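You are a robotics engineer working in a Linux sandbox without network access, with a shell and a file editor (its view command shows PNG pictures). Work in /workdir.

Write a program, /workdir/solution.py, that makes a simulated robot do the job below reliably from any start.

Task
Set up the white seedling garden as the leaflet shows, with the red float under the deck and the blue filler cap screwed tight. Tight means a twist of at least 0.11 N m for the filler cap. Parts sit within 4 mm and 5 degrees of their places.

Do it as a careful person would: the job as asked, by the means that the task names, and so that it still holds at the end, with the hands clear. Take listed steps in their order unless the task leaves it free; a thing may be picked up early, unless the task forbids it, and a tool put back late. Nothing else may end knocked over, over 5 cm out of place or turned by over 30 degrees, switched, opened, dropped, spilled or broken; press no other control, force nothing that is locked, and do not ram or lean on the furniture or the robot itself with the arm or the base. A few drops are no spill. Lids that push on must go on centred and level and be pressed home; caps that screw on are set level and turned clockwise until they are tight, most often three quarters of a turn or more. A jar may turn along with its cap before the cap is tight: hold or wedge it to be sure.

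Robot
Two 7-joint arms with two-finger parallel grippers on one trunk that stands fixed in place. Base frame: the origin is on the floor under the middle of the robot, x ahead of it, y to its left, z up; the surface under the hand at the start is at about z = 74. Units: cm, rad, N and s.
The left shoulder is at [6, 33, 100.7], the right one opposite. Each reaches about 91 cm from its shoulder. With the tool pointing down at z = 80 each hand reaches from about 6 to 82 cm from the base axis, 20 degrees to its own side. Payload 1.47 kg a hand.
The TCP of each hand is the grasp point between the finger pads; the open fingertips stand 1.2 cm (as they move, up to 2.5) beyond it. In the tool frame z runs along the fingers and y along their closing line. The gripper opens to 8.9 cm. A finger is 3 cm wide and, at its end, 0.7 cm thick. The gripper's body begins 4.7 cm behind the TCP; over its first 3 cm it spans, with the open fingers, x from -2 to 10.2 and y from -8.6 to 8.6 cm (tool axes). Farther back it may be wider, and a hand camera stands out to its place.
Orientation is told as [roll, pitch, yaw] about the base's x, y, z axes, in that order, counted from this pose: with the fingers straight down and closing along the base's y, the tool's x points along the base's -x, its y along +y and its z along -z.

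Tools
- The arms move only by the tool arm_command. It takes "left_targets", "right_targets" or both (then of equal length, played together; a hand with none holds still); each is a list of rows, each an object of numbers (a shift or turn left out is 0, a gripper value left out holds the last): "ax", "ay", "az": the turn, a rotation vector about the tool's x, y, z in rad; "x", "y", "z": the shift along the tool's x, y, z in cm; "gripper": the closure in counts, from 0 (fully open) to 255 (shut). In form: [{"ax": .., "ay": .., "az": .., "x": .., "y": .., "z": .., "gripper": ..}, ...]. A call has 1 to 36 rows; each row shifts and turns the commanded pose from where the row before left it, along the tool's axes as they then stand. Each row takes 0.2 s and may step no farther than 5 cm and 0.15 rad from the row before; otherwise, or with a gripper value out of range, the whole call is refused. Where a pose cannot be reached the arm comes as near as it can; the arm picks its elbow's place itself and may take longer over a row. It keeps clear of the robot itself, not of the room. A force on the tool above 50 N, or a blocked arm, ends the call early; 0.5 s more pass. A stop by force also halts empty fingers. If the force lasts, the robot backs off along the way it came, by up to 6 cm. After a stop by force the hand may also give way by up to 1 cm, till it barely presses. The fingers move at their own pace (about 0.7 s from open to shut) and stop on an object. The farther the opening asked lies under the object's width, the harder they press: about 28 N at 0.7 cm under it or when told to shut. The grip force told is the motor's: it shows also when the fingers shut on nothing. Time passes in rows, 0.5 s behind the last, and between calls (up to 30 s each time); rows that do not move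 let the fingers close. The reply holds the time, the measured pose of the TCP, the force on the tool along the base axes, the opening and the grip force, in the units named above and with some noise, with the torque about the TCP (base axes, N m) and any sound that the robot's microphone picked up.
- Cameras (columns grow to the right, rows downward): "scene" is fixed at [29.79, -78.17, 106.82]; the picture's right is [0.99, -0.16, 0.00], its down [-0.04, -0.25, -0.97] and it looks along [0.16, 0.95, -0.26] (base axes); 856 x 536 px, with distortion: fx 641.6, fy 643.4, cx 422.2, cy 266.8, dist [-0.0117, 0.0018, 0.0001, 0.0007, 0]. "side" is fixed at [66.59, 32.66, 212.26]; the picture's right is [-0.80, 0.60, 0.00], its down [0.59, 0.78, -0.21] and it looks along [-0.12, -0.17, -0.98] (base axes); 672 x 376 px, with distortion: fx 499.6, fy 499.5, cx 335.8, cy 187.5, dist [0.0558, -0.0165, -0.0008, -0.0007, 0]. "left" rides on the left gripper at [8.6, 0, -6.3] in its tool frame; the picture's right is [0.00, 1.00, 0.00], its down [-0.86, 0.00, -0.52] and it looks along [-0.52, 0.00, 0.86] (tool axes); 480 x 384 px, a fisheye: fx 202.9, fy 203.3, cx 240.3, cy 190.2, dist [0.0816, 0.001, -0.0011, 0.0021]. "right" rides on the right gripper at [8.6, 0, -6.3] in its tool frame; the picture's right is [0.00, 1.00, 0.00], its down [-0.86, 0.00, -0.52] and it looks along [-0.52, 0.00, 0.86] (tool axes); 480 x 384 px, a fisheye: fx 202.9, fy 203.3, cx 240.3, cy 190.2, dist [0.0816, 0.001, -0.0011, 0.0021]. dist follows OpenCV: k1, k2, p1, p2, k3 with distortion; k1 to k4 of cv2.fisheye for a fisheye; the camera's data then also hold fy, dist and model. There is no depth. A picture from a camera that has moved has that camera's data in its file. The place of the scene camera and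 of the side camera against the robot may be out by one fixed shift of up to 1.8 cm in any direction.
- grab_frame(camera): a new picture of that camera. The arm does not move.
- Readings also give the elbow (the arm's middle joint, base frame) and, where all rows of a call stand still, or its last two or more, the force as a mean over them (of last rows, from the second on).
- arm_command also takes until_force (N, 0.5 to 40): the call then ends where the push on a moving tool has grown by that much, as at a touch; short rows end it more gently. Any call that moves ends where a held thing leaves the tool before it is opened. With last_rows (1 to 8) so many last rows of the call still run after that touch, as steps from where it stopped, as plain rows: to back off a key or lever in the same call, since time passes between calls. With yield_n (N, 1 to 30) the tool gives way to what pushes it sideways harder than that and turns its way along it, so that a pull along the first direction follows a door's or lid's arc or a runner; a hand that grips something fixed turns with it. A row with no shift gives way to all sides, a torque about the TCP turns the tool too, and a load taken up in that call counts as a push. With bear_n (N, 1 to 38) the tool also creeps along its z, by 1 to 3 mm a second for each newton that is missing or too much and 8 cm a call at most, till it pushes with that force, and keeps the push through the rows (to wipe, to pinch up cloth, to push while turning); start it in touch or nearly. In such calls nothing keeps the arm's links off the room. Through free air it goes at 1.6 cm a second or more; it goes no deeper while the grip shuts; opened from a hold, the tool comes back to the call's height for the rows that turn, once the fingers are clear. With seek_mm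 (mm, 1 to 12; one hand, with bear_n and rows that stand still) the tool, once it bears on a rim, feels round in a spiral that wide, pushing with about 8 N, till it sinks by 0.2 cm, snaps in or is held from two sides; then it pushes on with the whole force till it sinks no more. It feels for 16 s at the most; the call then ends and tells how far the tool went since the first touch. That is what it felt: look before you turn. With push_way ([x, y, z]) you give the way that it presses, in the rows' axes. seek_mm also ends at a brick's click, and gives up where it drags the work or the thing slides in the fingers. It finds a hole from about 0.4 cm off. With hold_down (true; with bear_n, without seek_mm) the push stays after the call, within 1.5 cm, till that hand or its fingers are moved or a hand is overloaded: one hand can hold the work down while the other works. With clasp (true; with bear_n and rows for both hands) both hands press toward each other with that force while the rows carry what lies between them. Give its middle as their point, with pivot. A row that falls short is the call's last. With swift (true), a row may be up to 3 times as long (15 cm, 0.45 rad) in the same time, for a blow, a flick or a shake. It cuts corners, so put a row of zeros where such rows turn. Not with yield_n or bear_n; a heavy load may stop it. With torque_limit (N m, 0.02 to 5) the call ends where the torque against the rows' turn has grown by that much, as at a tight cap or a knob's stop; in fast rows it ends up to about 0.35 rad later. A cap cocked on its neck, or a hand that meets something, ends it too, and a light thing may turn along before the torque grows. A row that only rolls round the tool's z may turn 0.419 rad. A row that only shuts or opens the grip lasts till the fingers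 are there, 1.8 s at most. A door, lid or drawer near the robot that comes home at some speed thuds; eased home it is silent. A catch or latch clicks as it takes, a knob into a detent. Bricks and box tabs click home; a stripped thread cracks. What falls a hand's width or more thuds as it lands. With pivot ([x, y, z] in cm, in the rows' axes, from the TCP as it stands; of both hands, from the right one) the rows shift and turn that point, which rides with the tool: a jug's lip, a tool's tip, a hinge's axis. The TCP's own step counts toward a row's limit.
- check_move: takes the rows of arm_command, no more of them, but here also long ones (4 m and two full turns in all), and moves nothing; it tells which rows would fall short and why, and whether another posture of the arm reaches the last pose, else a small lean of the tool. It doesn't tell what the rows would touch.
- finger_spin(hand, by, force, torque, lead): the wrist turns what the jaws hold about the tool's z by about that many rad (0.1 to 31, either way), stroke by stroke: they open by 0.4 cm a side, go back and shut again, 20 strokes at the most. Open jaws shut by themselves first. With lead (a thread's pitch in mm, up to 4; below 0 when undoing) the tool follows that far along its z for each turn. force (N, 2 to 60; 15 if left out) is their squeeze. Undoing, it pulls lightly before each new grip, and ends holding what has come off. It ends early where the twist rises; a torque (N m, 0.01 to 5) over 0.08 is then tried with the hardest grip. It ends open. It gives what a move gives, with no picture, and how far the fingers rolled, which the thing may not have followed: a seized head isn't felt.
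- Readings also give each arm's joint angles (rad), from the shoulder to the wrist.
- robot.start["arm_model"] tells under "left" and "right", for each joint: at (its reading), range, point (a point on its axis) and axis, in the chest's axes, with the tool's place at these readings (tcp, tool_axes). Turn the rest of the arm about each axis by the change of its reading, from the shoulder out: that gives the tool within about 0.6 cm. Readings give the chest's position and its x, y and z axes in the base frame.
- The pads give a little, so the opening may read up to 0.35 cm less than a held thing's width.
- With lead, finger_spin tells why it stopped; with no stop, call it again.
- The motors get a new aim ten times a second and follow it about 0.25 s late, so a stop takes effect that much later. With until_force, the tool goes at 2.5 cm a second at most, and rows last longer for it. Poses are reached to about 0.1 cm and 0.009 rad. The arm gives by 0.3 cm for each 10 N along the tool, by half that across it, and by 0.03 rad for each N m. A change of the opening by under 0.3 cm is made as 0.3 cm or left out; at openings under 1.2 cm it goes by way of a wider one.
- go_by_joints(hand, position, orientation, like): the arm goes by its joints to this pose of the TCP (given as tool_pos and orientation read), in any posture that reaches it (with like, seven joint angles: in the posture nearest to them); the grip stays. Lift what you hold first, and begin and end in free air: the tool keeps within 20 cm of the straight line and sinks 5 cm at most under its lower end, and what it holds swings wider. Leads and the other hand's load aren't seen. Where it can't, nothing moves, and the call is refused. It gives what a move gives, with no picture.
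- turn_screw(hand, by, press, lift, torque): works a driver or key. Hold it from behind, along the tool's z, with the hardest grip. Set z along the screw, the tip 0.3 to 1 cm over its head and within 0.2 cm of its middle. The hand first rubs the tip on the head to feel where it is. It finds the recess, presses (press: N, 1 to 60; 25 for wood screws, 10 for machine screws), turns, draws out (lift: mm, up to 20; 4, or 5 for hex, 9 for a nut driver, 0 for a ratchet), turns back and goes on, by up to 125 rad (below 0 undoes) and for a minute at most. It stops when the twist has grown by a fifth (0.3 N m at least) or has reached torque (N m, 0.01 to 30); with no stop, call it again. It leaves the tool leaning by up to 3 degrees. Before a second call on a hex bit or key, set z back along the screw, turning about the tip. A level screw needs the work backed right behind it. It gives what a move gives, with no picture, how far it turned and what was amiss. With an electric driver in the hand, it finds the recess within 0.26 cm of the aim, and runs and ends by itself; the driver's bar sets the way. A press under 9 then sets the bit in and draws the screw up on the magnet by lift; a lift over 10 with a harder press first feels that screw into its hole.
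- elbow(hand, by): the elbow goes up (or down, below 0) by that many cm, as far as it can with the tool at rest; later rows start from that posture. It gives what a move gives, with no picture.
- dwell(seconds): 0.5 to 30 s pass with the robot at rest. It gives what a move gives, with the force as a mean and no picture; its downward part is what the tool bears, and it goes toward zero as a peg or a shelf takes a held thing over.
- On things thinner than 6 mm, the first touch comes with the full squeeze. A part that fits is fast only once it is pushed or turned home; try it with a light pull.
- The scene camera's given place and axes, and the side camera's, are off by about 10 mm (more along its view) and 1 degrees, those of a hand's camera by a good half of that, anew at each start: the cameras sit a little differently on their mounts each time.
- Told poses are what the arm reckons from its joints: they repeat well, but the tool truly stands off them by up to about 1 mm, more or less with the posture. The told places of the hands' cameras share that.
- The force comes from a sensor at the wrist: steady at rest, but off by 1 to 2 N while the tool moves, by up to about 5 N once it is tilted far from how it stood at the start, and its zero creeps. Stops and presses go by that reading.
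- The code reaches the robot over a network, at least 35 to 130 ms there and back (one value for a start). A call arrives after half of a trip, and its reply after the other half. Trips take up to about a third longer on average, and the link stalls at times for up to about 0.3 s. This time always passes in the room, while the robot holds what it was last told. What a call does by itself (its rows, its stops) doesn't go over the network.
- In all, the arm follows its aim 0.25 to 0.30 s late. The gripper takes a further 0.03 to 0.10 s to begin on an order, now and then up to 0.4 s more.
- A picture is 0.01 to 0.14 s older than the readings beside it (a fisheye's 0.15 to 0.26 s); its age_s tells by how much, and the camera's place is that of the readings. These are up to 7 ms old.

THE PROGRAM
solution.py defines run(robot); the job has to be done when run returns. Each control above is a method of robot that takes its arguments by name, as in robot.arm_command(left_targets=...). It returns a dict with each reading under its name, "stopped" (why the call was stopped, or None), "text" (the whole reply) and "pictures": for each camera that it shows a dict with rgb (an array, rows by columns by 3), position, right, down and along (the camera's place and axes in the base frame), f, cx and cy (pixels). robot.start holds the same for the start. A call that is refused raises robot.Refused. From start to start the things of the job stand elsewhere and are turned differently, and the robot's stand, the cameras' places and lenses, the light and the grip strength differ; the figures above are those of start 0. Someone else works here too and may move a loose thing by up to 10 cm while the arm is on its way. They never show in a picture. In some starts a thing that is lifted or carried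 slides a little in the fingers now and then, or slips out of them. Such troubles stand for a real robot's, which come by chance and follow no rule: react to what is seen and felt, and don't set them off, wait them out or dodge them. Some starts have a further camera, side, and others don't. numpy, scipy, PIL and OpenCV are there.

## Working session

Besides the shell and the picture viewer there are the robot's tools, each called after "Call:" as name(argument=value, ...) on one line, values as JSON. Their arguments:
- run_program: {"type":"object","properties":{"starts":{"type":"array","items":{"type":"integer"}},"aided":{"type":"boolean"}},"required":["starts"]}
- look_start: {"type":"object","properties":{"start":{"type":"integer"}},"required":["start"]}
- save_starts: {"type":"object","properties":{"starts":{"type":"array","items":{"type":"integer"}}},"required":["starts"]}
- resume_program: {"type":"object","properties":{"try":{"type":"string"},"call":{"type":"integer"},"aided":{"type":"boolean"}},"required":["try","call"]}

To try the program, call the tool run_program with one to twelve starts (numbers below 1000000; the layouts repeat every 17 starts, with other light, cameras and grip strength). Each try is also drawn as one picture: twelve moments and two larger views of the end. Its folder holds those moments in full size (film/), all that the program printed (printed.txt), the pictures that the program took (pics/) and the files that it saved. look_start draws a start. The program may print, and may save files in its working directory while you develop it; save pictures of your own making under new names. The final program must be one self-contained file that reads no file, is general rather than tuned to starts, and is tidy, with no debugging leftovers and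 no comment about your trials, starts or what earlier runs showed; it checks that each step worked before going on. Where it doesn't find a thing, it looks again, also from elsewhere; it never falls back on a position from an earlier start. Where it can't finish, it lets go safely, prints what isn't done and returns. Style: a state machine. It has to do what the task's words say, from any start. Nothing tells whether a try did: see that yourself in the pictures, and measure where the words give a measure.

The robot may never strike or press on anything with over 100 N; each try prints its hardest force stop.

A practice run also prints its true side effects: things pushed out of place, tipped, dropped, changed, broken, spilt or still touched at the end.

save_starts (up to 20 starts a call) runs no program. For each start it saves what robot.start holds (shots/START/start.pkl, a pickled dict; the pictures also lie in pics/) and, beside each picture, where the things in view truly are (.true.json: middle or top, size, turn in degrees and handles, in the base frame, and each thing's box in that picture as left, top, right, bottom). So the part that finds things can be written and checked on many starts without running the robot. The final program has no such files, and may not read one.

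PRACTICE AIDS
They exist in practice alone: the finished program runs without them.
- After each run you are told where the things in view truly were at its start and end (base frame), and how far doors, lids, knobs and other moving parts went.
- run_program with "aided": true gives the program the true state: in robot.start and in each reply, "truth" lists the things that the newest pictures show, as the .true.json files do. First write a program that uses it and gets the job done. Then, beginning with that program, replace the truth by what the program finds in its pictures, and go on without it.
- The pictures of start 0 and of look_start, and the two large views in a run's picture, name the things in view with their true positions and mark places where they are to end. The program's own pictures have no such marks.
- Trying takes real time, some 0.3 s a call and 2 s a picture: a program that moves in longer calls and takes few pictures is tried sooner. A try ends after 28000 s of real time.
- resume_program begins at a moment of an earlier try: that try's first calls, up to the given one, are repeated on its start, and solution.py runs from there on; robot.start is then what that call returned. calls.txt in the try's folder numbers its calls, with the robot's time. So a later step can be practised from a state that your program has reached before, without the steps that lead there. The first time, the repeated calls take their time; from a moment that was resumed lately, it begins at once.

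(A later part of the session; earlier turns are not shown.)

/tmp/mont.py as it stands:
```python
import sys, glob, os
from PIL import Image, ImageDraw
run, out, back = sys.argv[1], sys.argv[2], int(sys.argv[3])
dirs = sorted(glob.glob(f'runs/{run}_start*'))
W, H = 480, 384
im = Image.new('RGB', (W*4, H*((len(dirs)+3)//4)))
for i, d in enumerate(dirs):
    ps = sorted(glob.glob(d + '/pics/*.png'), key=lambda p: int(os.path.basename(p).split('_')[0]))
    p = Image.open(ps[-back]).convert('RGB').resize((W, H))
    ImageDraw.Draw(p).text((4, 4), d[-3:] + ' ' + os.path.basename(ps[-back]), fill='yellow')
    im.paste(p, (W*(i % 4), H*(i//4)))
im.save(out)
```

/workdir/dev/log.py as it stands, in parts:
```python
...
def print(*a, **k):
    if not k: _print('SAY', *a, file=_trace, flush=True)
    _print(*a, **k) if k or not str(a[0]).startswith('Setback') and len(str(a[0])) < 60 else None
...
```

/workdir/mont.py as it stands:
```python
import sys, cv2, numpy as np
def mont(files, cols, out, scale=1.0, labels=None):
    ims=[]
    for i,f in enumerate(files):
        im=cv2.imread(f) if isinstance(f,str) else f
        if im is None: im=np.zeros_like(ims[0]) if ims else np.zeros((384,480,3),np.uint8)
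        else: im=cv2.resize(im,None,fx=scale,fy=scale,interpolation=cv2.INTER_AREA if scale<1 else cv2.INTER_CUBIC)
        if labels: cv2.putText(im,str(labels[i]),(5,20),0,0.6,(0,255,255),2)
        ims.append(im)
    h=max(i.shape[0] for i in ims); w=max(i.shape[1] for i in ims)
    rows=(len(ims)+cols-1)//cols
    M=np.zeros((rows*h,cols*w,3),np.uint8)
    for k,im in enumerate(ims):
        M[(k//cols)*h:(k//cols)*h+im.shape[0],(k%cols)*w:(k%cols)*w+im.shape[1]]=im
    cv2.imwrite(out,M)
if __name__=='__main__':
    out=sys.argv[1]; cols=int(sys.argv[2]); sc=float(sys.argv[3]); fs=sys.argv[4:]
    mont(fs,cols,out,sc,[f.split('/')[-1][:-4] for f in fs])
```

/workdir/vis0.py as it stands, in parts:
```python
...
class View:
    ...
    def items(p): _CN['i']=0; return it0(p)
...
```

Call:
run_program(starts=[328,329,330,331,332,333,334,335,336,337,338,339])

```text
start 328: the program ran to its end; ended at 1069 s after 735 calls; force stops 0; side effects: none; picture: runs/069_start328/film.png
truly, at the start (base frame, cm): garden tank middle [66.8, -1.6, 77.5], turned -86.0 degrees; level float middle [45.9, -18.6, 78.1], turned 153.0 degrees; garden deck middle [43.9, 0.1, 75.1], turned -89.0 degrees; net cup middle [42.3, 26.0, 76.5], turned -83.0 degrees; seedling plug middle [58.1, 44.4, 76.6], turned 26.0 degrees; clear dome middle [56.0, 31.0, 76.3], turned -2.0 degrees; kale marker middle [57.3, -28.2, 77.5], turned -82.0 degrees; net cup middle [52.2, 21.6, 76.5], turned -67.0 degrees; seedling plug middle [41.7, 37.8, 76.6], turned -113.0 degrees; clear dome middle [66.4, 38.7, 76.3], turned 50.0 degrees; basil marker middle [62.3, -27.5, 77.5], turned -82.0 degrees; net cup middle [70.2, 22.8, 76.5], turned 50.0 degrees; seedling plug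 middle [44.3, 51.2, 76.6], turned 32.0 degrees; clear dome middle [84.5, 36.1, 76.3], turned -87.0 degrees; chard marker middle [52.4, -28.9, 77.5], turned -82.0 degrees; lamp post middle [68.4, -23.9, 83.5], turned -82.0 degrees
truly, at the end (base frame, cm): garden tank middle [66.9, -1.7, 77.5], turned -86.0 degrees; level float middle [67.2, 10.6, 78.7], turned -168.0 degrees; garden deck middle [67.0, -1.6, 81.1], turned -86.0 degrees; net cup middle [68.7, -8.3, 79.2], turned -17.0 degrees; seedling plug middle [67.6, 5.2, 79.7], turned -14.0 degrees; clear dome middle [67.6, 5.2, 83.1], turned -26.0 degrees; kale marker middle [62.7, 4.9, 83.0], turned -86.0 degrees; net cup middle [68.2, -1.5, 79.2], turned -64.0 degrees; seedling plug middle [68.1, -1.4, 79.7], turned -38.0 degrees; clear dome middle [68.1, -1.5, 83.1], turned 8.0 degrees; basil marker middle [63.2, -1.8, 83.0], turned -86.0 degrees; net cup middle [67.6, 5.2, 79.2], turned 34.0 degrees; seedling plug middle [68.7, -8.3, 79.7], turned -56.0 degrees; clear dome middle [68.7, -8.3, 83.1], turned -121.0 degrees; chard marker middle [63.7, -8.7, 83.0], turned -86.0 degrees; lamp post middle [68.1, -17.9, 85.5], turned -71.0 degrees
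Setback: the lamp bar seems to have slid in the fingers
The garden is set up.

start 329: the program ran to its end; ended at 1180 s after 790 calls; force stops 0; side effects: none; picture: runs/069_start329/film.png
truly, at the start (base frame, cm): garden tank middle [73.2, 4.8, 77.5], turned -90.0 degrees; level float middle [45.2, -14.5, 78.1], turned -16.0 degrees; garden deck middle [50.7, 5.2, 75.1], turned -83.0 degrees; net cup middle [49.5, 33.4, 76.5], turned -163.0 degrees; seedling plug middle [52.9, 56.2, 76.6], turned -163.0 degrees; clear dome middle [65.2, 38.3, 76.3], turned -80.0 degrees; kale marker middle [59.3, -20.3, 77.5], turned -92.0 degrees; net cup middle [84.1, 43.4, 76.5], turned -158.0 degrees; seedling plug middle [73.4, 36.9, 76.6], turned -158.0 degrees; clear dome middle [53.3, 24.9, 76.3], turned 7.0 degrees; basil marker middle [64.3, -20.5, 77.5], turned -92.0 degrees; net cup middle [74.3, 27.5, 76.5], turned 96.0 degrees; seedling plug middle [64.8, 31.2, 76.6], turned -88.0 degrees; clear dome middle [54.6, 46.1, 76.3], turned 119.0 degrees; chard marker middle [54.3, -20.2, 77.5], turned -92.0 degrees; lamp post middle [71.0, -18.0, 83.5], turned -92.0 degrees
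truly, at the end (base frame, cm): garden tank middle [73.2, 4.7, 77.5], turned -91.0 degrees; level float middle [74.5, 16.9, 78.7], turned -61.0 degrees; garden deck middle [73.3, 4.7, 81.1], turned -91.0 degrees; net cup middle [74.5, 4.6, 79.2], turned 108.0 degrees; seedling plug middle [74.4, -2.2, 79.7], turned 75.0 degrees; clear dome middle [74.5, 4.6, 83.1], turned -155.0 degrees; kale marker middle [69.5, 11.5, 83.0], turned -91.0 degrees; net cup middle [74.3, -2.2, 79.2], turned 155.0 degrees; seedling plug middle [74.5, 4.6, 79.7], turned -164.0 degrees; clear dome middle [74.7, 11.3, 83.1], turned -4.0 degrees; basil marker middle [69.5, 4.7, 83.0], turned -91.0 degrees; net cup middle [74.6, 11.4, 79.2], turned 58.0 degrees; seedling plug middle [74.5, 11.4, 79.7], turned -90.0 degrees; clear dome middle [74.3, -2.2, 83.1], turned -166.0 degrees; chard marker middle [69.4, -2.1, 83.0], turned -91.0 degrees; lamp post middle [73.1, -11.6, 85.5], turned -106.0 degrees
Setback: the plug isn't where it was
Setback: the post seems to have slid in the fingers
The garden is set up.

start 330: the program ran to its end; ended at 1065 s after 760 calls; force stops 0; side effects: none; picture: runs/069_start330/film.png
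truly, at the start (base frame, cm): garden tank middle [51.8, -9.8, 77.5], turned -86.0 degrees; level float middle [32.2, -36.8, 78.1], turned -26.0 degrees; garden deck middle [28.8, -13.9, 75.1], turned -89.0 degrees; net cup middle [23.2, 21.9, 76.5], turned -30.0 degrees; seedling plug middle [24.2, 7.1, 76.6], turned 22.0 degrees; clear dome middle [32.6, 12.7, 76.3], turned 173.0 degrees; kale marker middle [44.6, -37.8, 77.5], turned -84.0 degrees; net cup middle [47.0, 16.5, 76.5], turned -113.0 degrees; seedling plug middle [76.5, 18.6, 76.6], turned 75.0 degrees; clear dome middle [36.1, 24.0, 76.3], turned 157.0 degrees; basil marker middle [49.6, -37.3, 77.5], turned -84.0 degrees; net cup middle [52.5, 27.4, 76.5], turned 123.0 degrees; seedling plug middle [67.9, 28.3, 76.6], turned 134.0 degrees; clear dome middle [57.6, 35.9, 76.3], turned 8.0 degrees; chard marker middle [39.7, -38.3, 77.5], turned -84.0 degrees; lamp post middle [55.9, -33.9, 83.5], turned -84.0 degrees
truly, at the end (base frame, cm): garden tank middle [51.9, -9.9, 77.5], turned -86.0 degrees; level float middle [52.4, 2.2, 78.7], turned 53.0 degrees; garden deck middle [52.0, -9.9, 81.1], turned -86.0 degrees; net cup middle [53.7, -16.7, 79.2], turned 154.0 degrees; seedling plug middle [52.8, -3.2, 79.7], turned 3.0 degrees; clear dome middle [52.8, -3.1, 83.1], turned 161.0 degrees; kale marker middle [47.8, -3.3, 83.0], turned -86.0 degrees; net cup middle [52.8, -3.1, 79.2], turned -136.0 degrees; seedling plug middle [53.2, -10.0, 79.7], turned 49.0 degrees; clear dome middle [53.2, -10.0, 83.1], turned 123.0 degrees; basil marker middle [48.2, -10.2, 83.0], turned -86.0 degrees; net cup middle [53.2, -9.9, 79.2], turned 77.0 degrees; seedling plug middle [53.8, -16.7, 79.7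], turned 78.0 degrees; clear dome middle [53.7, -16.7, 83.1], turned -56.0 degrees; chard marker middle [48.7, -17.0, 83.0], turned -86.0 degrees; lamp post middle [53.0, -26.2, 85.5], turned -71.0 degrees
Setback: the left arm was stopped, or lost its load, on its way
The garden is set up.

start 331: the program ran to its end; ended at 1131 s after 771 calls; force stops 0; side effects: none; picture: runs/069_start331/film.png
truly, at the start (base frame, cm): garden tank middle [64.6, -6.9, 77.5], turned -91.0 degrees; level float middle [46.4, -31.0, 78.1], turned 65.0 degrees; garden deck middle [42.3, -5.5, 75.1], turned -90.0 degrees; net cup middle [46.4, 18.4, 76.5], turned 6.0 degrees; seedling plug middle [45.0, 25.1, 76.6], turned 8.0 degrees; clear dome middle [42.7, 36.8, 76.3], turned -149.0 degrees; kale marker middle [57.0, -34.5, 77.5], turned -89.0 degrees; net cup middle [62.3, 21.4, 76.5], turned -140.0 degrees; seedling plug middle [39.1, 26.4, 76.6], turned -36.0 degrees; clear dome middle [78.4, 28.5, 76.3], turned 18.0 degrees; basil marker middle [62.0, -34.4, 77.5], turned -89.0 degrees; net cup middle [51.6, 42.5, 76.5], turned -88.0 degrees; seedling plug middle [58.0, 34.0, 76.6], turned 71.0 degrees; clear dome middle [84.3, 37.8, 76.3], turned -96.0 degrees; chard marker middle [52.0, -34.6, 77.5], turned -89.0 degrees; lamp post middle [68.5, -31.6, 83.5], turned -89.0 degrees
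truly, at the end (base frame, cm): garden tank middle [64.6, -6.9, 77.5], turned -91.0 degrees; level float middle [65.9, 5.3, 78.7], turned 49.0 degrees; garden deck middle [64.6, -6.9, 81.1], turned -91.0 degrees; net cup middle [65.9, -7.0, 79.2], turned 7.0 degrees; seedling plug middle [65.9, -0.1, 79.7], turned -4.0 degrees; clear dome middle [65.8, -13.8, 83.1], turned -134.0 degrees; kale marker middle [60.9, -0.1, 83.0], turned -91.0 degrees; net cup middle [65.9, -0.2, 79.2], turned -152.0 degrees; seedling plug middle [66.0, -7.1, 79.7], turned 35.0 degrees; clear dome middle [65.9, -0.2, 83.1], turned -12.0 degrees; basil marker middle [60.8, -6.9, 83.0], turned -90.0 degrees; net cup middle [65.8, -13.8, 79.2], turned 119.0 degrees; seedling plug middle [65.8, -13.9, 79.7], turned 113.0 degrees; clear dome middle [65.9, -7.0, 83.1], turned -142.0 degrees; chard marker middle [60.8, -13.7, 83.0], turned -91.0 degrees; lamp post middle [64.4, -23.2, 85.5], turned -76.0 degrees
Setback: the plug isn't where it was
The garden is set up.

start 332: the program ran to its end; ended at 1054 s after 754 calls; force stops 0; side effects: none; picture: runs/069_start332/film.png
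truly, at the start (base frame, cm): garden tank middle [56.8, -7.6, 77.5], turned -93.0 degrees; level float middle [30.8, -29.3, 78.1], turned 46.0 degrees; garden deck middle [34.5, -10.0, 75.1], turned -90.0 degrees; net cup middle [28.7, 16.0, 76.5], turned -47.0 degrees; seedling plug middle [32.5, 23.6, 76.6], turned -145.0 degrees; clear dome middle [48.0, 22.5, 76.3], turned -111.0 degrees; kale marker middle [49.0, -37.8, 77.5], turned -90.0 degrees; net cup middle [45.5, 14.0, 76.5], turned -90.0 degrees; seedling plug middle [37.1, 14.1, 76.6], turned -168.0 degrees; clear dome middle [47.8, 39.3, 76.3], turned -32.0 degrees; basil marker middle [54.0, -37.8, 77.5], turned -90.0 degrees; net cup middle [73.6, 33.3, 76.5], turned -16.0 degrees; seedling plug middle [55.4, 36.3, 76.6], turned -73.0 degrees; clear dome middle [58.0, 17.2, 76.3], turned 90.0 degrees; chard marker middle [44.0, -37.7, 77.5], turned -90.0 degrees; lamp post middle [60.6, -35.1, 83.5], turned -90.0 degrees
truly, at the end (base frame, cm): garden tank middle [56.8, -7.6, 77.5], turned -93.0 degrees; level float middle [58.6, 4.6, 78.7], turned 118.0 degrees; garden deck middle [56.8, -7.6, 81.1], turned -93.0 degrees; net cup middle [58.0, -7.7, 79.2], turned 11.0 degrees; seedling plug middle [58.0, -7.6, 79.7], turned 180.0 degrees; clear dome middle [58.0, -7.8, 83.1], turned -146.0 degrees; kale marker middle [53.4, -0.6, 83.0], turned -93.0 degrees; net cup middle [58.3, -0.9, 79.2], turned -93.0 degrees; seedling plug middle [58.3, -0.8, 79.7], turned 177.0 degrees; clear dome middle [57.5, -14.4, 83.1], turned 159.0 degrees; basil marker middle [53.0, -7.4, 83.0], turned -93.0 degrees; net cup middle [57.5, -14.5, 79.2], turned -152.0 degrees; seedling plug middle [57.6, -14.5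, 79.7], turned 150.0 degrees; clear dome middle [58.3, -0.9, 83.1], turned 72.0 degrees; chard marker middle [52.6, -14.2, 83.0], turned -93.0 degrees; lamp post middle [55.9, -23.9, 85.5], turned -63.0 degrees
Setback: the plug isn't where it was
The garden is set up.

start 333: the program ran to its end; ended at 1086 s after 719 calls; force stops 0; side effects: none; picture: runs/069_start333/film.png
truly, at the start (base frame, cm): garden tank middle [63.3, -11.2, 77.5], turned -84.0 degrees; level float middle [39.1, -40.2, 78.1], turned 135.0 degrees; garden deck middle [38.7, -7.1, 75.1], turned -89.0 degrees; net cup middle [35.3, 16.5, 76.5], turned 53.0 degrees; seedling plug middle [44.0, 14.4, 76.6], turned -88.0 degrees; clear dome middle [39.0, 36.0, 76.3], turned 127.0 degrees; kale marker middle [52.9, -38.5, 77.5], turned -80.0 degrees; net cup middle [49.1, 26.0, 76.5], turned -172.0 degrees; seedling plug middle [50.0, 33.7, 76.6], turned -68.0 degrees; clear dome middle [75.5, 34.4, 76.3], turned -46.0 degrees; basil marker middle [57.8, -37.6, 77.5], turned -80.0 degrees; net cup middle [58.0, 16.6, 76.5], turned 5.0 degrees; seedling plug middle [67.5, 21.0, 76.6], turned -15.0 degrees; clear dome middle [62.5, 28.3, 76.3], turned 39.0 degrees; chard marker middle [47.9, -39.4, 77.5], turned -80.0 degrees; lamp post middle [63.8, -33.8, 83.5], turned -80.0 degrees
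truly, at the end (base frame, cm): garden tank middle [63.4, -11.3, 77.5], turned -84.0 degrees; level float middle [63.3, 1.0, 78.7], turned 125.0 degrees; garden deck middle [63.4, -11.3, 81.1], turned -84.0 degrees; net cup middle [64.6, -11.1, 79.2], turned -93.0 degrees; seedling plug middle [64.5, -11.1, 79.7], turned 174.0 degrees; clear dome middle [65.3, -17.8, 83.1], turned 4.0 degrees; kale marker middle [58.9, -4.8, 83.0], turned -84.0 degrees; net cup middle [65.3, -17.8, 79.2], turned 42.0 degrees; seedling plug middle [65.3, -17.9, 79.7], turned 100.0 degrees; clear dome middle [64.5, -11.1, 83.1], turned -105.0 degrees; basil marker middle [59.7, -11.6, 83.0], turned -84.0 degrees; net cup middle [63.9, -4.3, 79.2], turned -2.0 degrees; seedling plug middle [63.9, -4.4, 79.7], turned -38.0 degrees; clear dome middle [63.8, -4.3, 83.1], turned 0.0 degrees; chard marker middle [60.4, -18.4, 83.0], turned -84.0 degrees; lamp post middle [65.1, -27.4, 85.5], turned -69.0 degrees
The garden is set up.

start 334: the program ran to its end; ended at 1124 s after 761 calls; force stops 0; side effects: none; picture: runs/069_start334/film.png
truly, at the start (base frame, cm): garden tank middle [68.5, 5.6, 77.5], turned -85.0 degrees; level float middle [47.8, -23.5, 78.1], turned -86.0 degrees; garden deck middle [44.0, 0.1, 75.1], turned 88.0 degrees; net cup middle [70.9, 29.7, 76.5], turned -70.0 degrees; seedling plug middle [65.7, 44.9, 76.6], turned 165.0 degrees; clear dome middle [51.2, 44.1, 76.3], turned 73.0 degrees; kale marker middle [58.6, -22.1, 77.5], turned -85.0 degrees; net cup middle [42.6, 28.0, 76.5], turned -80.0 degrees; seedling plug middle [44.4, 20.9, 76.6], turned -165.0 degrees; clear dome middle [41.3, 40.3, 76.3], turned 61.0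 degrees; basil marker middle [63.6, -21.7, 77.5], turned -85.0 degrees; net cup middle [72.4, 52.9, 76.5], turned 92.0 degrees; seedling plug middle [52.6, 32.2, 76.6], turned 17.0 degrees; clear dome middle [57.6, 52.4, 76.3], turned 107.0 degrees; chard marker middle [53.6, -22.6, 77.5], turned -85.0 degrees; lamp post middle [69.9, -18.5, 83.5], turned -85.0 degrees
truly, at the end (base frame, cm): garden tank middle [68.5, 5.6, 77.5], turned -85.0 degrees; level float middle [68.7, 17.9, 78.7], turned -66.0 degrees; garden deck middle [68.6, 5.6, 81.1], turned -85.0 degrees; net cup middle [69.2, 12.4, 79.2], turned -100.0 degrees; seedling plug middle [70.5, -1.2, 79.7], turned -129.0 degrees; clear dome middle [69.1, 12.3, 83.1], turned 50.0 degrees; kale marker middle [64.2, 12.1, 83.0], turned -85.0 degrees; net cup middle [69.8, 5.7, 79.2], turned -32.0 degrees; seedling plug middle [69.3, 12.4, 79.7], turned -162.0 degrees; clear dome middle [69.8, 5.7, 83.1], turned 95.0 degrees; basil marker middle [64.8, 5.3, 83.0], turned 95.0 degrees; net cup middle [70.4, -1.1, 79.2], turned 22.0 degrees; seedling plug middle [69.8, 5.6, 79.7], turned 124.0 degrees; clear dome middle [70.3, -1.1, 83.1], turned 96.0 degrees; chard marker middle [65.4, -1.5, 83.0], turned -85.0 degrees; lamp post middle [69.9, -10.6, 85.5], turned -85.0 degrees
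Setback: the plug seems to have slid in the fingers
Setback: the plug seems to have slid in the fingers
The garden is set up.

start 335: the program ran to its end; ended at 1079 s after 743 calls; force stops 0; side effects: none; picture: runs/069_start335/film.png
truly, at the start (base frame, cm): garden tank middle [70.8, -5.7, 77.5], turned -91.0 degrees; level float middle [45.0, -33.5, 78.1], turned -44.0 degrees; garden deck middle [47.2, -5.0, 75.1], turned -89.0 degrees; net cup middle [51.3, 21.4, 76.5], turned -20.0 degrees; seedling plug middle [53.7, 39.5, 76.6], turned 63.0 degrees; clear dome middle [56.0, 31.7, 76.3], turned 50.0 degrees; kale marker middle [57.5, -32.8, 77.5], turned -80.0 degrees; net cup middle [88.8, 27.6, 76.5], turned -84.0 degrees; seedling plug middle [82.2, 21.1, 76.6], turned -158.0 degrees; clear dome middle [62.9, 42.1, 76.3], turned -177.0 degrees; basil marker middle [62.4, -31.9, 77.5], turned -80.0 degrees; net cup middle [69.2, 18.6, 76.5], turned 145.0 degrees; seedling plug middle [66.6, 28.4, 76.6], turned 19.0 degrees; clear dome middle [71.0, 40.9, 76.3], turned -152.0 degrees; chard marker middle [52.6, -33.7, 77.5], turned -80.0 degrees; lamp post middle [68.4, -28.1, 83.5], turned -80.0 degrees
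truly, at the end (base frame, cm): garden tank middle [70.8, -5.7, 77.5], turned -91.0 degrees; level float middle [72.2, 6.4, 78.7], turned -75.0 degrees; garden deck middle [70.9, -5.7, 81.1], turned -91.0 degrees; net cup middle [72.1, -5.7, 79.2], turned 11.0 degrees; seedling plug middle [72.0, -12.6, 79.7], turned 63.0 degrees; clear dome middle [72.2, 1.1, 83.1], turned 3.0 degrees; kale marker middle [67.2, 1.1, 83.0], turned -91.0 degrees; net cup middle [72.1, -12.6, 79.2], turned -125.0 degrees; seedling plug middle [72.2, 1.0, 79.7], turned -170.0 degrees; clear dome middle [72.1, -12.6, 83.1], turned 33.0 degrees; basil marker middle [67.2, -5.7, 83.0], turned -91.0 degrees; net cup middle [72.3, 1.1, 79.2], turned 118.0 degrees; seedling plug middle [72.1, -5.6, 79.7], turned -18.0 degrees; clear dome middle [72.1, -5.7, 83.1], turned 162.0 degrees; chard marker middle [67.0, -12.5, 83.0], turned -91.0 degrees; lamp post middle [70.6, -22.0, 85.5], turned -76.0 degrees
Setback: the net cup isn't where it was
The garden is set up.

start 336: the program ran to its end; ended at 1378 s after 910 calls; force stops 0; side effects: none; picture: runs/069_start336/film.png
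truly, at the start (base frame, cm): garden tank middle [72.6, 2.5, 77.5], turned -85.0 degrees; level float middle [53.5, -24.4, 78.1], turned -87.0 degrees; garden deck middle [48.3, 3.7, 75.1], turned -88.0 degrees; net cup middle [47.2, 26.6, 76.5], turned -141.0 degrees; seedling plug middle [66.0, 41.0, 76.6], turned 90.0 degrees; clear dome middle [73.6, 41.0, 76.3], turned 150.0 degrees; kale marker middle [63.7, -23.1, 77.5], turned -93.0 degrees; net cup middle [46.6, 40.2, 76.5], turned 103.0 degrees; seedling plug middle [72.4, 33.1, 76.6], turned 74.0 degrees; clear dome middle [61.9, 32.3, 76.3], turned 98.0 degrees; basil marker middle [68.7, -23.4, 77.5], turned -93.0 degrees; net cup middle [71.1, 55.2, 76.5], turned 172.0 degrees; seedling plug middle [44.4, 49.4, 76.6], turned -149.0 degrees; clear dome middle [81.6, 42.7, 76.3], turned 95.0 degrees; chard marker middle [58.7, -22.9, 77.5], turned -93.0 degrees; lamp post middle [75.4, -21.1, 83.5], turned -93.0 degrees
truly, at the end (base frame, cm): garden tank middle [72.6, 2.5, 77.5], turned -85.0 degrees; level float middle [72.7, 14.7, 78.7], turned -141.0 degrees; garden deck middle [72.7, 2.5, 81.1], turned -85.0 degrees; net cup middle [73.3, 9.3, 79.2], turned -144.0 degrees; seedling plug middle [73.8, 2.6, 79.7], turned 66.0 degrees; clear dome middle [73.8, 2.6, 83.1], turned 95.0 degrees; kale marker middle [68.3, 9.0, 83.0], turned -85.0 degrees; net cup middle [73.8, 2.5, 79.2], turned -26.0 degrees; seedling plug middle [73.2, 9.2, 79.7], turned 95.0 degrees; clear dome middle [73.2, 9.3, 83.1], turned 72.0 degrees; basil marker middle [68.9, 2.2, 83.0], turned 95.0 degrees; net cup middle [74.5, -4.2, 79.2], turned 101.0 degrees; seedling plug middle [74.4, -4.3, 79.7], turned -142.0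 degrees; clear dome middle [74.5, -4.3, 83.1], turned 85.0 degrees; chard marker middle [69.5, -4.6, 83.0], turned -85.0 degrees; lamp post middle [74.0, -13.7, 85.5], turned -85.0 degrees
Setback: the left arm was stopped, or lost its load, on its way
Setback: the plug isn't where it was
Setback: the plug isn't where it was
The garden is set up.

start 337: the program ran to its end; ended at 1090 s after 727 calls; force stops 0; side effects: none; picture: runs/069_start337/film.png
truly, at the start (base frame, cm): garden tank middle [67.0, -8.3, 77.5], turned -96.0 degrees; level float middle [49.6, -39.1, 78.1], turned -54.0 degrees; garden deck middle [43.4, -3.2, 75.1], turned -87.0 degrees; net cup middle [42.4, 19.5, 76.5], turned 170.0 degrees; seedling plug middle [88.9, 15.9, 76.6], turned -39.0 degrees; clear dome middle [50.6, 37.8, 76.3], turned -143.0 degrees; kale marker middle [59.8, -36.3, 77.5], turned -95.0 degrees; net cup middle [55.6, 27.1, 76.5], turned 86.0 degrees; seedling plug middle [47.0, 28.2, 76.6], turned 122.0 degrees; clear dome middle [60.5, 37.7, 76.3], turned 93.0 degrees; basil marker middle [64.7, -36.7, 77.5], turned -95.0 degrees; net cup middle [76.1, 15.9, 76.5], turned -85.0 degrees; seedling plug middle [55.4, 17.2, 76.6], turned -25.0 degrees; clear dome middle [79.9, 29.5, 76.3], turned 152.0 degrees; chard marker middle [54.8, -35.9, 77.5], turned -95.0 degrees; lamp post middle [71.5, -34.5, 83.5], turned -95.0 degrees
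truly, at the end (base frame, cm): garden tank middle [67.0, -8.3, 77.5], turned -95.0 degrees; level float middle [69.3, 3.7, 78.7], turned -89.0 degrees; garden deck middle [67.1, -8.2, 81.1], turned -95.0 degrees; net cup middle [68.3, -8.3, 79.2], turned 63.0 degrees; seedling plug middle [68.3, -8.3, 79.7], turned -85.0 degrees; clear dome middle [67.7, -15.2, 83.1], turned 46.0 degrees; kale marker middle [63.9, -1.2, 83.0], turned -95.0 degrees; net cup middle [67.7, -15.2, 79.2], turned -37.0 degrees; seedling plug middle [67.7, -15.2, 79.7], turned -22.0 degrees; clear dome middle [68.3, -8.2, 83.1], turned -48.0 degrees; basil marker middle [63.2, -7.9, 83.0], turned -95.0 degrees; net cup middle [69.0, -1.6, 79.2], turned -95.0 degrees; seedling plug middle [68.9, -1.6, 79.7], turned 8.0 degrees; clear dome middle [68.9, -1.5, 83.1], turned 102.0 degrees; chard marker middle [62.7, -14.6, 83.0], turned -95.0 degrees; lamp post middle [65.5, -24.5, 85.5], turned -80.0 degrees
The garden is set up.

start 338: the program ran to its end; ended at 1003 s after 720 calls; force stops 0; side effects: none; picture: runs/069_start338/film.png
truly, at the start (base frame, cm): garden tank middle [68.0, -7.9, 77.5], turned -87.0 degrees; level float middle [81.9, -31.0, 78.1], turned 82.0 degrees; garden deck middle [43.3, -13.3, 75.1], turned -90.0 degrees; net cup middle [69.4, 16.4, 76.5], turned 159.0 degrees; seedling plug middle [62.7, 34.3, 76.6], turned 91.0 degrees; clear dome middle [47.7, 23.4, 76.3], turned -73.0 degrees; kale marker middle [57.2, -32.5, 77.5], turned -90.0 degrees; net cup middle [57.6, 22.9, 76.5], turned -21.0 degrees; seedling plug middle [45.5, 35.1, 76.6], turned 1.0 degrees; clear dome middle [69.1, 27.4, 76.3], turned -146.0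 degrees; basil marker middle [62.2, -32.5, 77.5], turned -90.0 degrees; net cup middle [39.8, 26.1, 76.5], turned 99.0 degrees; seedling plug middle [82.6, 36.1, 76.6], turned 90.0 degrees; clear dome middle [43.3, 44.5, 76.3], turned -72.0 degrees; chard marker middle [52.2, -32.5, 77.5], turned -90.0 degrees; lamp post middle [68.8, -29.7, 83.5], turned -90.0 degrees
truly, at the end (base frame, cm): garden tank middle [68.0, -7.9, 77.5], turned -88.0 degrees; level float middle [68.6, 4.4, 78.7], turned 84.0 degrees; garden deck middle [68.0, -7.8, 81.1], turned -88.0 degrees; net cup middle [68.9, -1.1, 79.2], turned 165.0 degrees; seedling plug middle [68.9, -1.1, 79.7], turned 61.0 degrees; clear dome middle [69.0, -7.7, 83.1], turned 20.0 degrees; kale marker middle [64.0, -1.3, 83.0], turned -87.0 degrees; net cup middle [69.1, -7.7, 79.2], turned -1.0 degrees; seedling plug middle [69.5, -14.5, 79.7], turned 3.0 degrees; clear dome middle [68.9, -1.1, 83.1], turned -175.0 degrees; basil marker middle [64.2, -8.0, 83.0], turned -88.0 degrees; net cup middle [69.5, -14.6, 79.2], turned -50.0 degrees; seedling plug middle [69.2, -7.8, 79.7], turned 60.0 degrees; clear dome middle [69.5, -14.6, 83.1], turned 144.0 degrees; chard marker middle [64.5, -14.8, 83.0], turned -87.0 degrees; lamp post middle [68.7, -24.1, 85.5], turned -87.0 degrees
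The garden is set up.

start 339: the program ran to its end; ended at 1019 s after 738 calls; force stops 0; side effects: none; picture: runs/069_start339/film.png
truly, at the start (base frame, cm): garden tank middle [62.6, -12.4, 77.5], turned -96.0 degrees; level float middle [43.3, -28.2, 78.1], turned 149.0 degrees; garden deck middle [38.5, -8.7, 75.1], turned -88.0 degrees; net cup middle [40.7, 17.4, 76.5], turned -168.0 degrees; seedling plug middle [34.2, 29.5, 76.6], turned 6.0 degrees; clear dome middle [42.0, 28.7, 76.3], turned 117.0 degrees; kale marker middle [53.4, -37.8, 77.5], turned -97.0 degrees; net cup middle [42.8, 37.6, 76.5], turned -105.0 degrees; seedling plug middle [73.3, 35.2, 76.6], turned 114.0 degrees; clear dome middle [68.6, 23.5, 76.3], turned 68.0 degrees; basil marker middle [58.4, -38.4, 77.5], turned -97.0 degrees; net cup middle [57.8, 26.1, 76.5], turned -43.0 degrees; seedling plug middle [60.7, 17.0, 76.6], turned -172.0 degrees; clear dome middle [53.1, 12.6, 76.3], turned -7.0 degrees; chard marker middle [48.5, -37.2, 77.5], turned -97.0 degrees; lamp post middle [65.3, -36.6, 83.5], turned -97.0 degrees
truly, at the end (base frame, cm): garden tank middle [62.6, -12.3, 77.5], turned -96.0 degrees; level float middle [65.1, -0.4, 78.7], turned -158.0 degrees; garden deck middle [62.6, -12.3, 81.1], turned -96.0 degrees; net cup middle [64.5, -5.6, 79.2], turned 85.0 degrees; seedling plug middle [63.1, -19.3, 79.7], turned 77.0 degrees; clear dome middle [63.0, -19.2, 83.1], turned -23.0 degrees; kale marker middle [59.6, -5.2, 83.0], turned -96.0 degrees; net cup middle [63.0, -19.2, 79.2], turned 144.0 degrees; seedling plug middle [63.8, -12.4, 79.7], turned 79.0 degrees; clear dome middle [63.7, -12.4, 83.1], turned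 18.0 degrees; basil marker middle [58.8, -11.9, 83.0], turned -96.0 degrees; net cup middle [63.8, -12.4, 79.2], turned -149.0 degrees; seedling plug middle [64.6, -5.6, 79.7], turned 164.0 degrees; clear dome middle [64.5, -5.5, 83.1], turned -27.0 degrees; chard marker middle [58.2, -18.7, 83.0], turned -96.0 degrees; lamp post middle [60.9, -28.5, 85.5], turned -96.0 degrees
The garden is set up.
```

```bash
cd /workdir; python3 /tmp/mont.py 069 /tmp/out.png 1; ls runs/069_start336; cat /tmp/strip.py; grep -n -i "stop\|left the\|thud" runs/069_start330/calls.txt runs/069_start336/calls.txt | head
```

```text
calls.txt
film
film.png
pics
printed.txt
solution.py
import sys, glob, os
from PIL import Image, ImageDraw
d, lo, hi, out = sys.argv[1], int(sys.argv[2]), int(sys.argv[3]), sys.argv[4]
ps = sorted(glob.glob(f'runs/{d}/pics/*.png'), key=lambda p: int(os.path.basename(p).split('_')[0]))
ps = [p for p in ps if lo <= int(os.path.basename(p).split('_')[0]) <= hi]
W, H, C = 240, 192, 8
im = Image.new('RGB', (W*C, H*((len(ps)+C-1)//C)))
for i, p in enumerate(ps):
    t = Image.open(p).convert('RGB').resize((W, H))
    ImageDraw.Draw(t).text((4, 4), os.path.basename(p), fill='yellow')
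    im.paste(t, (W*(i % C), H*(i//C)))
im.save(out); print(len(ps))
```

View /tmp/out.png

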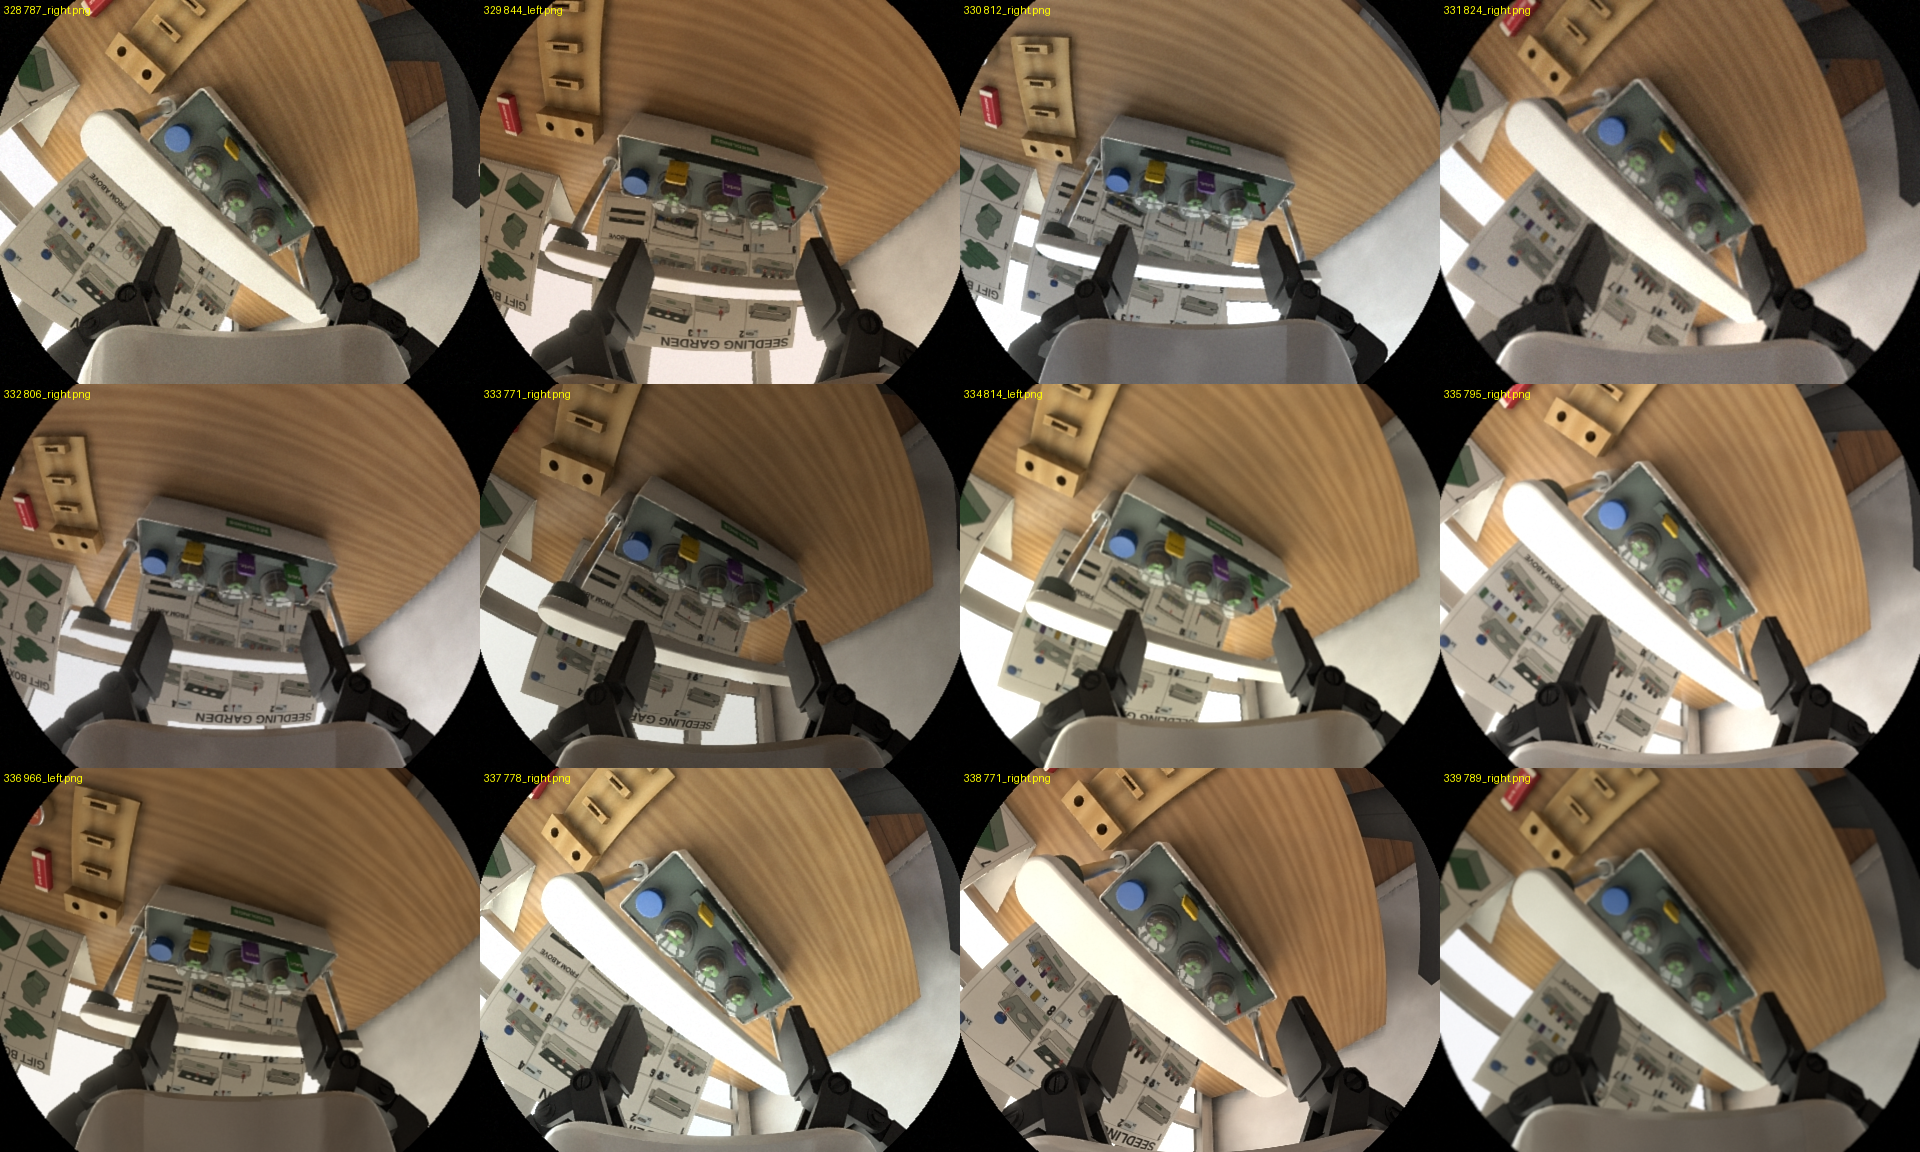

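View /workdir/runs/069_start336/film.png

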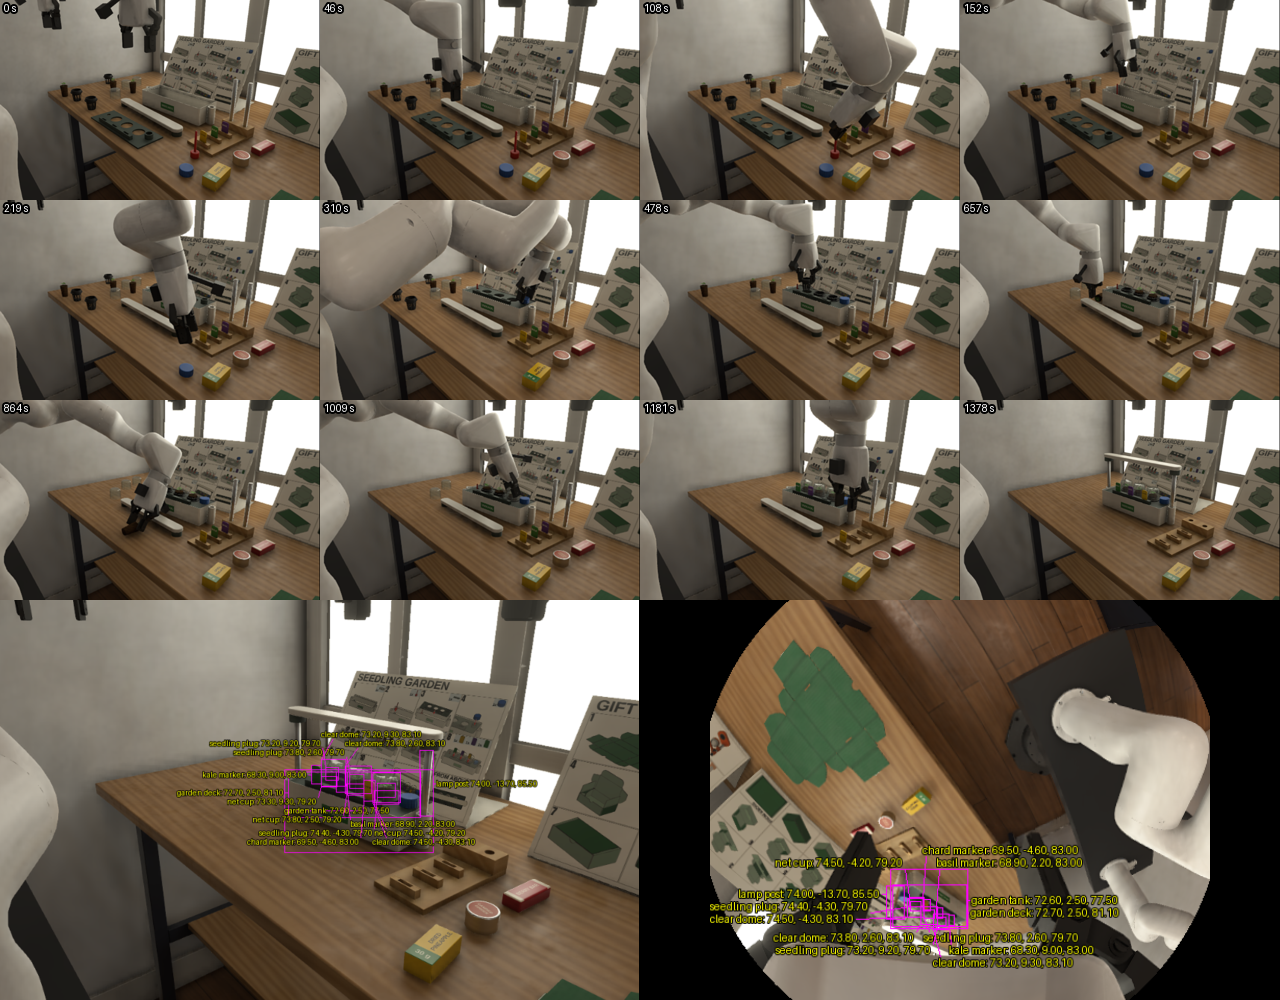

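```bash
cd /workdir && cat > /tmp/meas.py <<'EOF'
import numpy as np
# tank x,y,turn | float | deck | 3 cups | 3 plugs | 3 domes | kale, basil, chard | post
D = {
328:[(66.9,-1.7,-86),(67.2,10.6),(67.0,-1.6),(68.7,-8.3),(68.2,-1.5),(67.6,5.2),(67.6,5.2),(68.1,-1.4),(68.7,-8.3),(67.6,5.2),(68.1,-1.5),(68.7,-8.3),(62.7,4.9),(63.2,-1.8),(63.7,-8.7),(68.1,-17.9)],
329:[(73.2,4.7,-91),(74.5,16.9),(73.3,4.7),(74.5,4.6),(74.3,-2.2),(74.6,11.4),(74.4,-2.2),(74.5,4.6),(74.5,11.4),(74.5,4.6),(74.7,11.3),(74.3,-2.2),(69.5,11.5),(69.5,4.7),(69.4,-2.1),(73.1,-11.6)],
330:[(51.9,-9.9,-86),(52.4,2.2),(52.0,-9.9),(53.7,-16.7),(52.8,-3.1),(53.2,-9.9),(52.8,-3.2),(53.2,-10.0),(53.8,-16.7),(52.8,-3.1),(53.2,-10.0),(53.7,-16.7),(47.8,-3.3),(48.2,-10.2),(48.7,-17.0),(53.0,-26.2)],
331:[(64.6,-6.9,-91),(65.9,5.3),(64.6,-6.9),(65.9,-7.0),(65.9,-0.2),(65.8,-13.8),(65.9,-0.1),(66.0,-7.1),(65.8,-13.9),(65.8,-13.8),(65.9,-0.2),(65.9,-7.0),(60.9,-0.1),(60.8,-6.9),(60.8,-13.7),(64.4,-23.2)],
332:[(56.8,-7.6,-93),(58.6,4.6),(56.8,-7.6),(58.0,-7.7),(58.3,-0.9),(57.5,-14.5),(58.0,-7.6),(58.3,-0.8),(57.6,-14.5),(58.0,-7.8),(57.5,-14.4),(58.3,-0.9),(53.4,-0.6),(53.0,-7.4),(52.6,-14.2),(55.9,-23.9)],
333:[(63.4,-11.3,-84),(63.3,1.0),(63.4,-11.3),(64.6,-11.1),(65.3,-17.8),(63.9,-4.3),(64.5,-11.1),(65.3,-17.9),(63.9,-4.4),(65.3,-17.8),(64.5,-11.1),(63.8,-4.3),(58.9,-4.8),(59.7,-11.6),(60.4,-18.4),(65.1,-27.4)],
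334:[(68.5,5.6,-85),(68.7,17.9),(68.6,5.6),(69.2,12.4),(69.8,5.7),(70.4,-1.1),(70.5,-1.2),(69.3,12.4),(69.8,5.6),(69.1,12.3),(69.8,5.7),(70.3,-1.1),(64.2,12.1),(64.8,5.3),(65.4,-1.5),(69.9,-10.6)],
335:[(70.8,-5.7,-91),(72.2,6.4),(70.9,-5.7),(72.1,-5.7),(72.1,-12.6),(72.3,1.1),(72.0,-12.6),(72.2,1.0),(72.1,-5.6),(72.2,1.1),(72.1,-12.6),(72.1,-5.7),(67.2,1.1),(67.2,-5.7),(67.0,-12.5),(70.6,-22.0)],
336:[(72.6,2.5,-85),(72.7,14.7),(72.7,2.5),(73.3,9.3),(73.8,2.5),(74.5,-4.2),(73.8,2.6),(73.2,9.2),(74.4,-4.3),(73.8,2.6),(73.2,9.3),(74.5,-4.3),(68.3,9.0),(68.9,2.2),(69.5,-4.6),(74.0,-13.7)],
337:[(67.0,-8.3,-95),(69.3,3.7),(67.1,-8.2),(68.3,-8.3),(67.7,-15.2),(69.0,-1.6),(68.3,-8.3),(67.7,-15.2),(68.9,-1.6),(67.7,-15.2),(68.3,-8.2),(68.9,-1.5),(63.9,-1.2),(63.2,-7.9),(62.7,-14.6),(65.5,-24.5)],
338:[(68.0,-7.9,-88),(68.6,4.4),(68.0,-7.8),(68.9,-1.1),(69.1,-7.7),(69.5,-14.6),(68.9,-1.1),(69.5,-14.5),(69.2,-7.8),(69.0,-7.7),(68.9,-1.1),(69.5,-14.6),(64.0,-1.3),(64.2,-8.0),(64.5,-14.8),(68.7,-24.1)],
339:[(62.6,-12.3,-96),(65.1,-0.4),(62.6,-12.3),(64.5,-5.6),(63.0,-19.2),(63.8,-12.4),(63.1,-19.3),(63.8,-12.4),(64.6,-5.6),(63.0,-19.2),(63.7,-12.4),(64.5,-5.5),(59.6,-5.2),(58.8,-11.9),(58.2,-18.7),(60.9,-28.5)],
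}
holes=[(-6.8,1.2),(0,1.2),(6.8,1.2)]
for s,d in D.items():
    x,y,t=d[0]; t=np.radians(t); R=np.array([[np.cos(t),np.sin(t)],[-np.sin(t),np.cos(t)]])
    L=[R@(np.array(p)-(x,y)) for p in d[1:]]
    want=[[(-12.2,1.2)],[(0,0)]]+[holes]*9+[[(-6.8,-3.75)],[(0,-3.75)],[(6.8,-3.75)],[(16.3,0),(-16.3,0)]]
    e=[min(np.hypot(*(l-w)) for w in ws) for l,ws in zip(L,want)]
    print(s,'max %.2f'%max(e),'at',int(np.argmax(e)))
EOF
python3 /tmp/meas.py; for s in 330 336; do python3 - <<EOF
import re
rows=[l.split() for l in open('runs/069_start$s/calls.txt')]
print($s,[ (r[0],r[1]) for a,r in zip(rows,rows[1:]) if float(r[1])-float(a[1])>7.6][:14])
EOF
done; python3 /tmp/strip.py 069_start336 400 600 /tmp/s336.png; python3 /tmp/strip.py 069_start330 240 560 /tmp/s330.png
```

```text
328 max 0.22 at 6
329 max 0.25 at 9
330 max 0.25 at 7
331 max 0.27 at 6
332 max 0.15 at 9
333 max 0.14 at 11
334 max 0.25 at 5
335 max 0.23 at 3
336 max 0.18 at 6
337 max 0.23 at 9
338 max 0.25 at 8
339 max 0.16 at 10
330 [('21', '39.0'), ('47', '93.0'), ('184', '306.4'), ('435', '648.2')]
336 [('21', '39.1'), ('47', '95.3'), ('410', '623.2'), ('419', '644.5'), ('440', '691.0'), ('449', '712.5'), ('470', '758.1'), ('479', '778.3'), ('514', '834.3'), ('555', '906.1')]
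44
64
```

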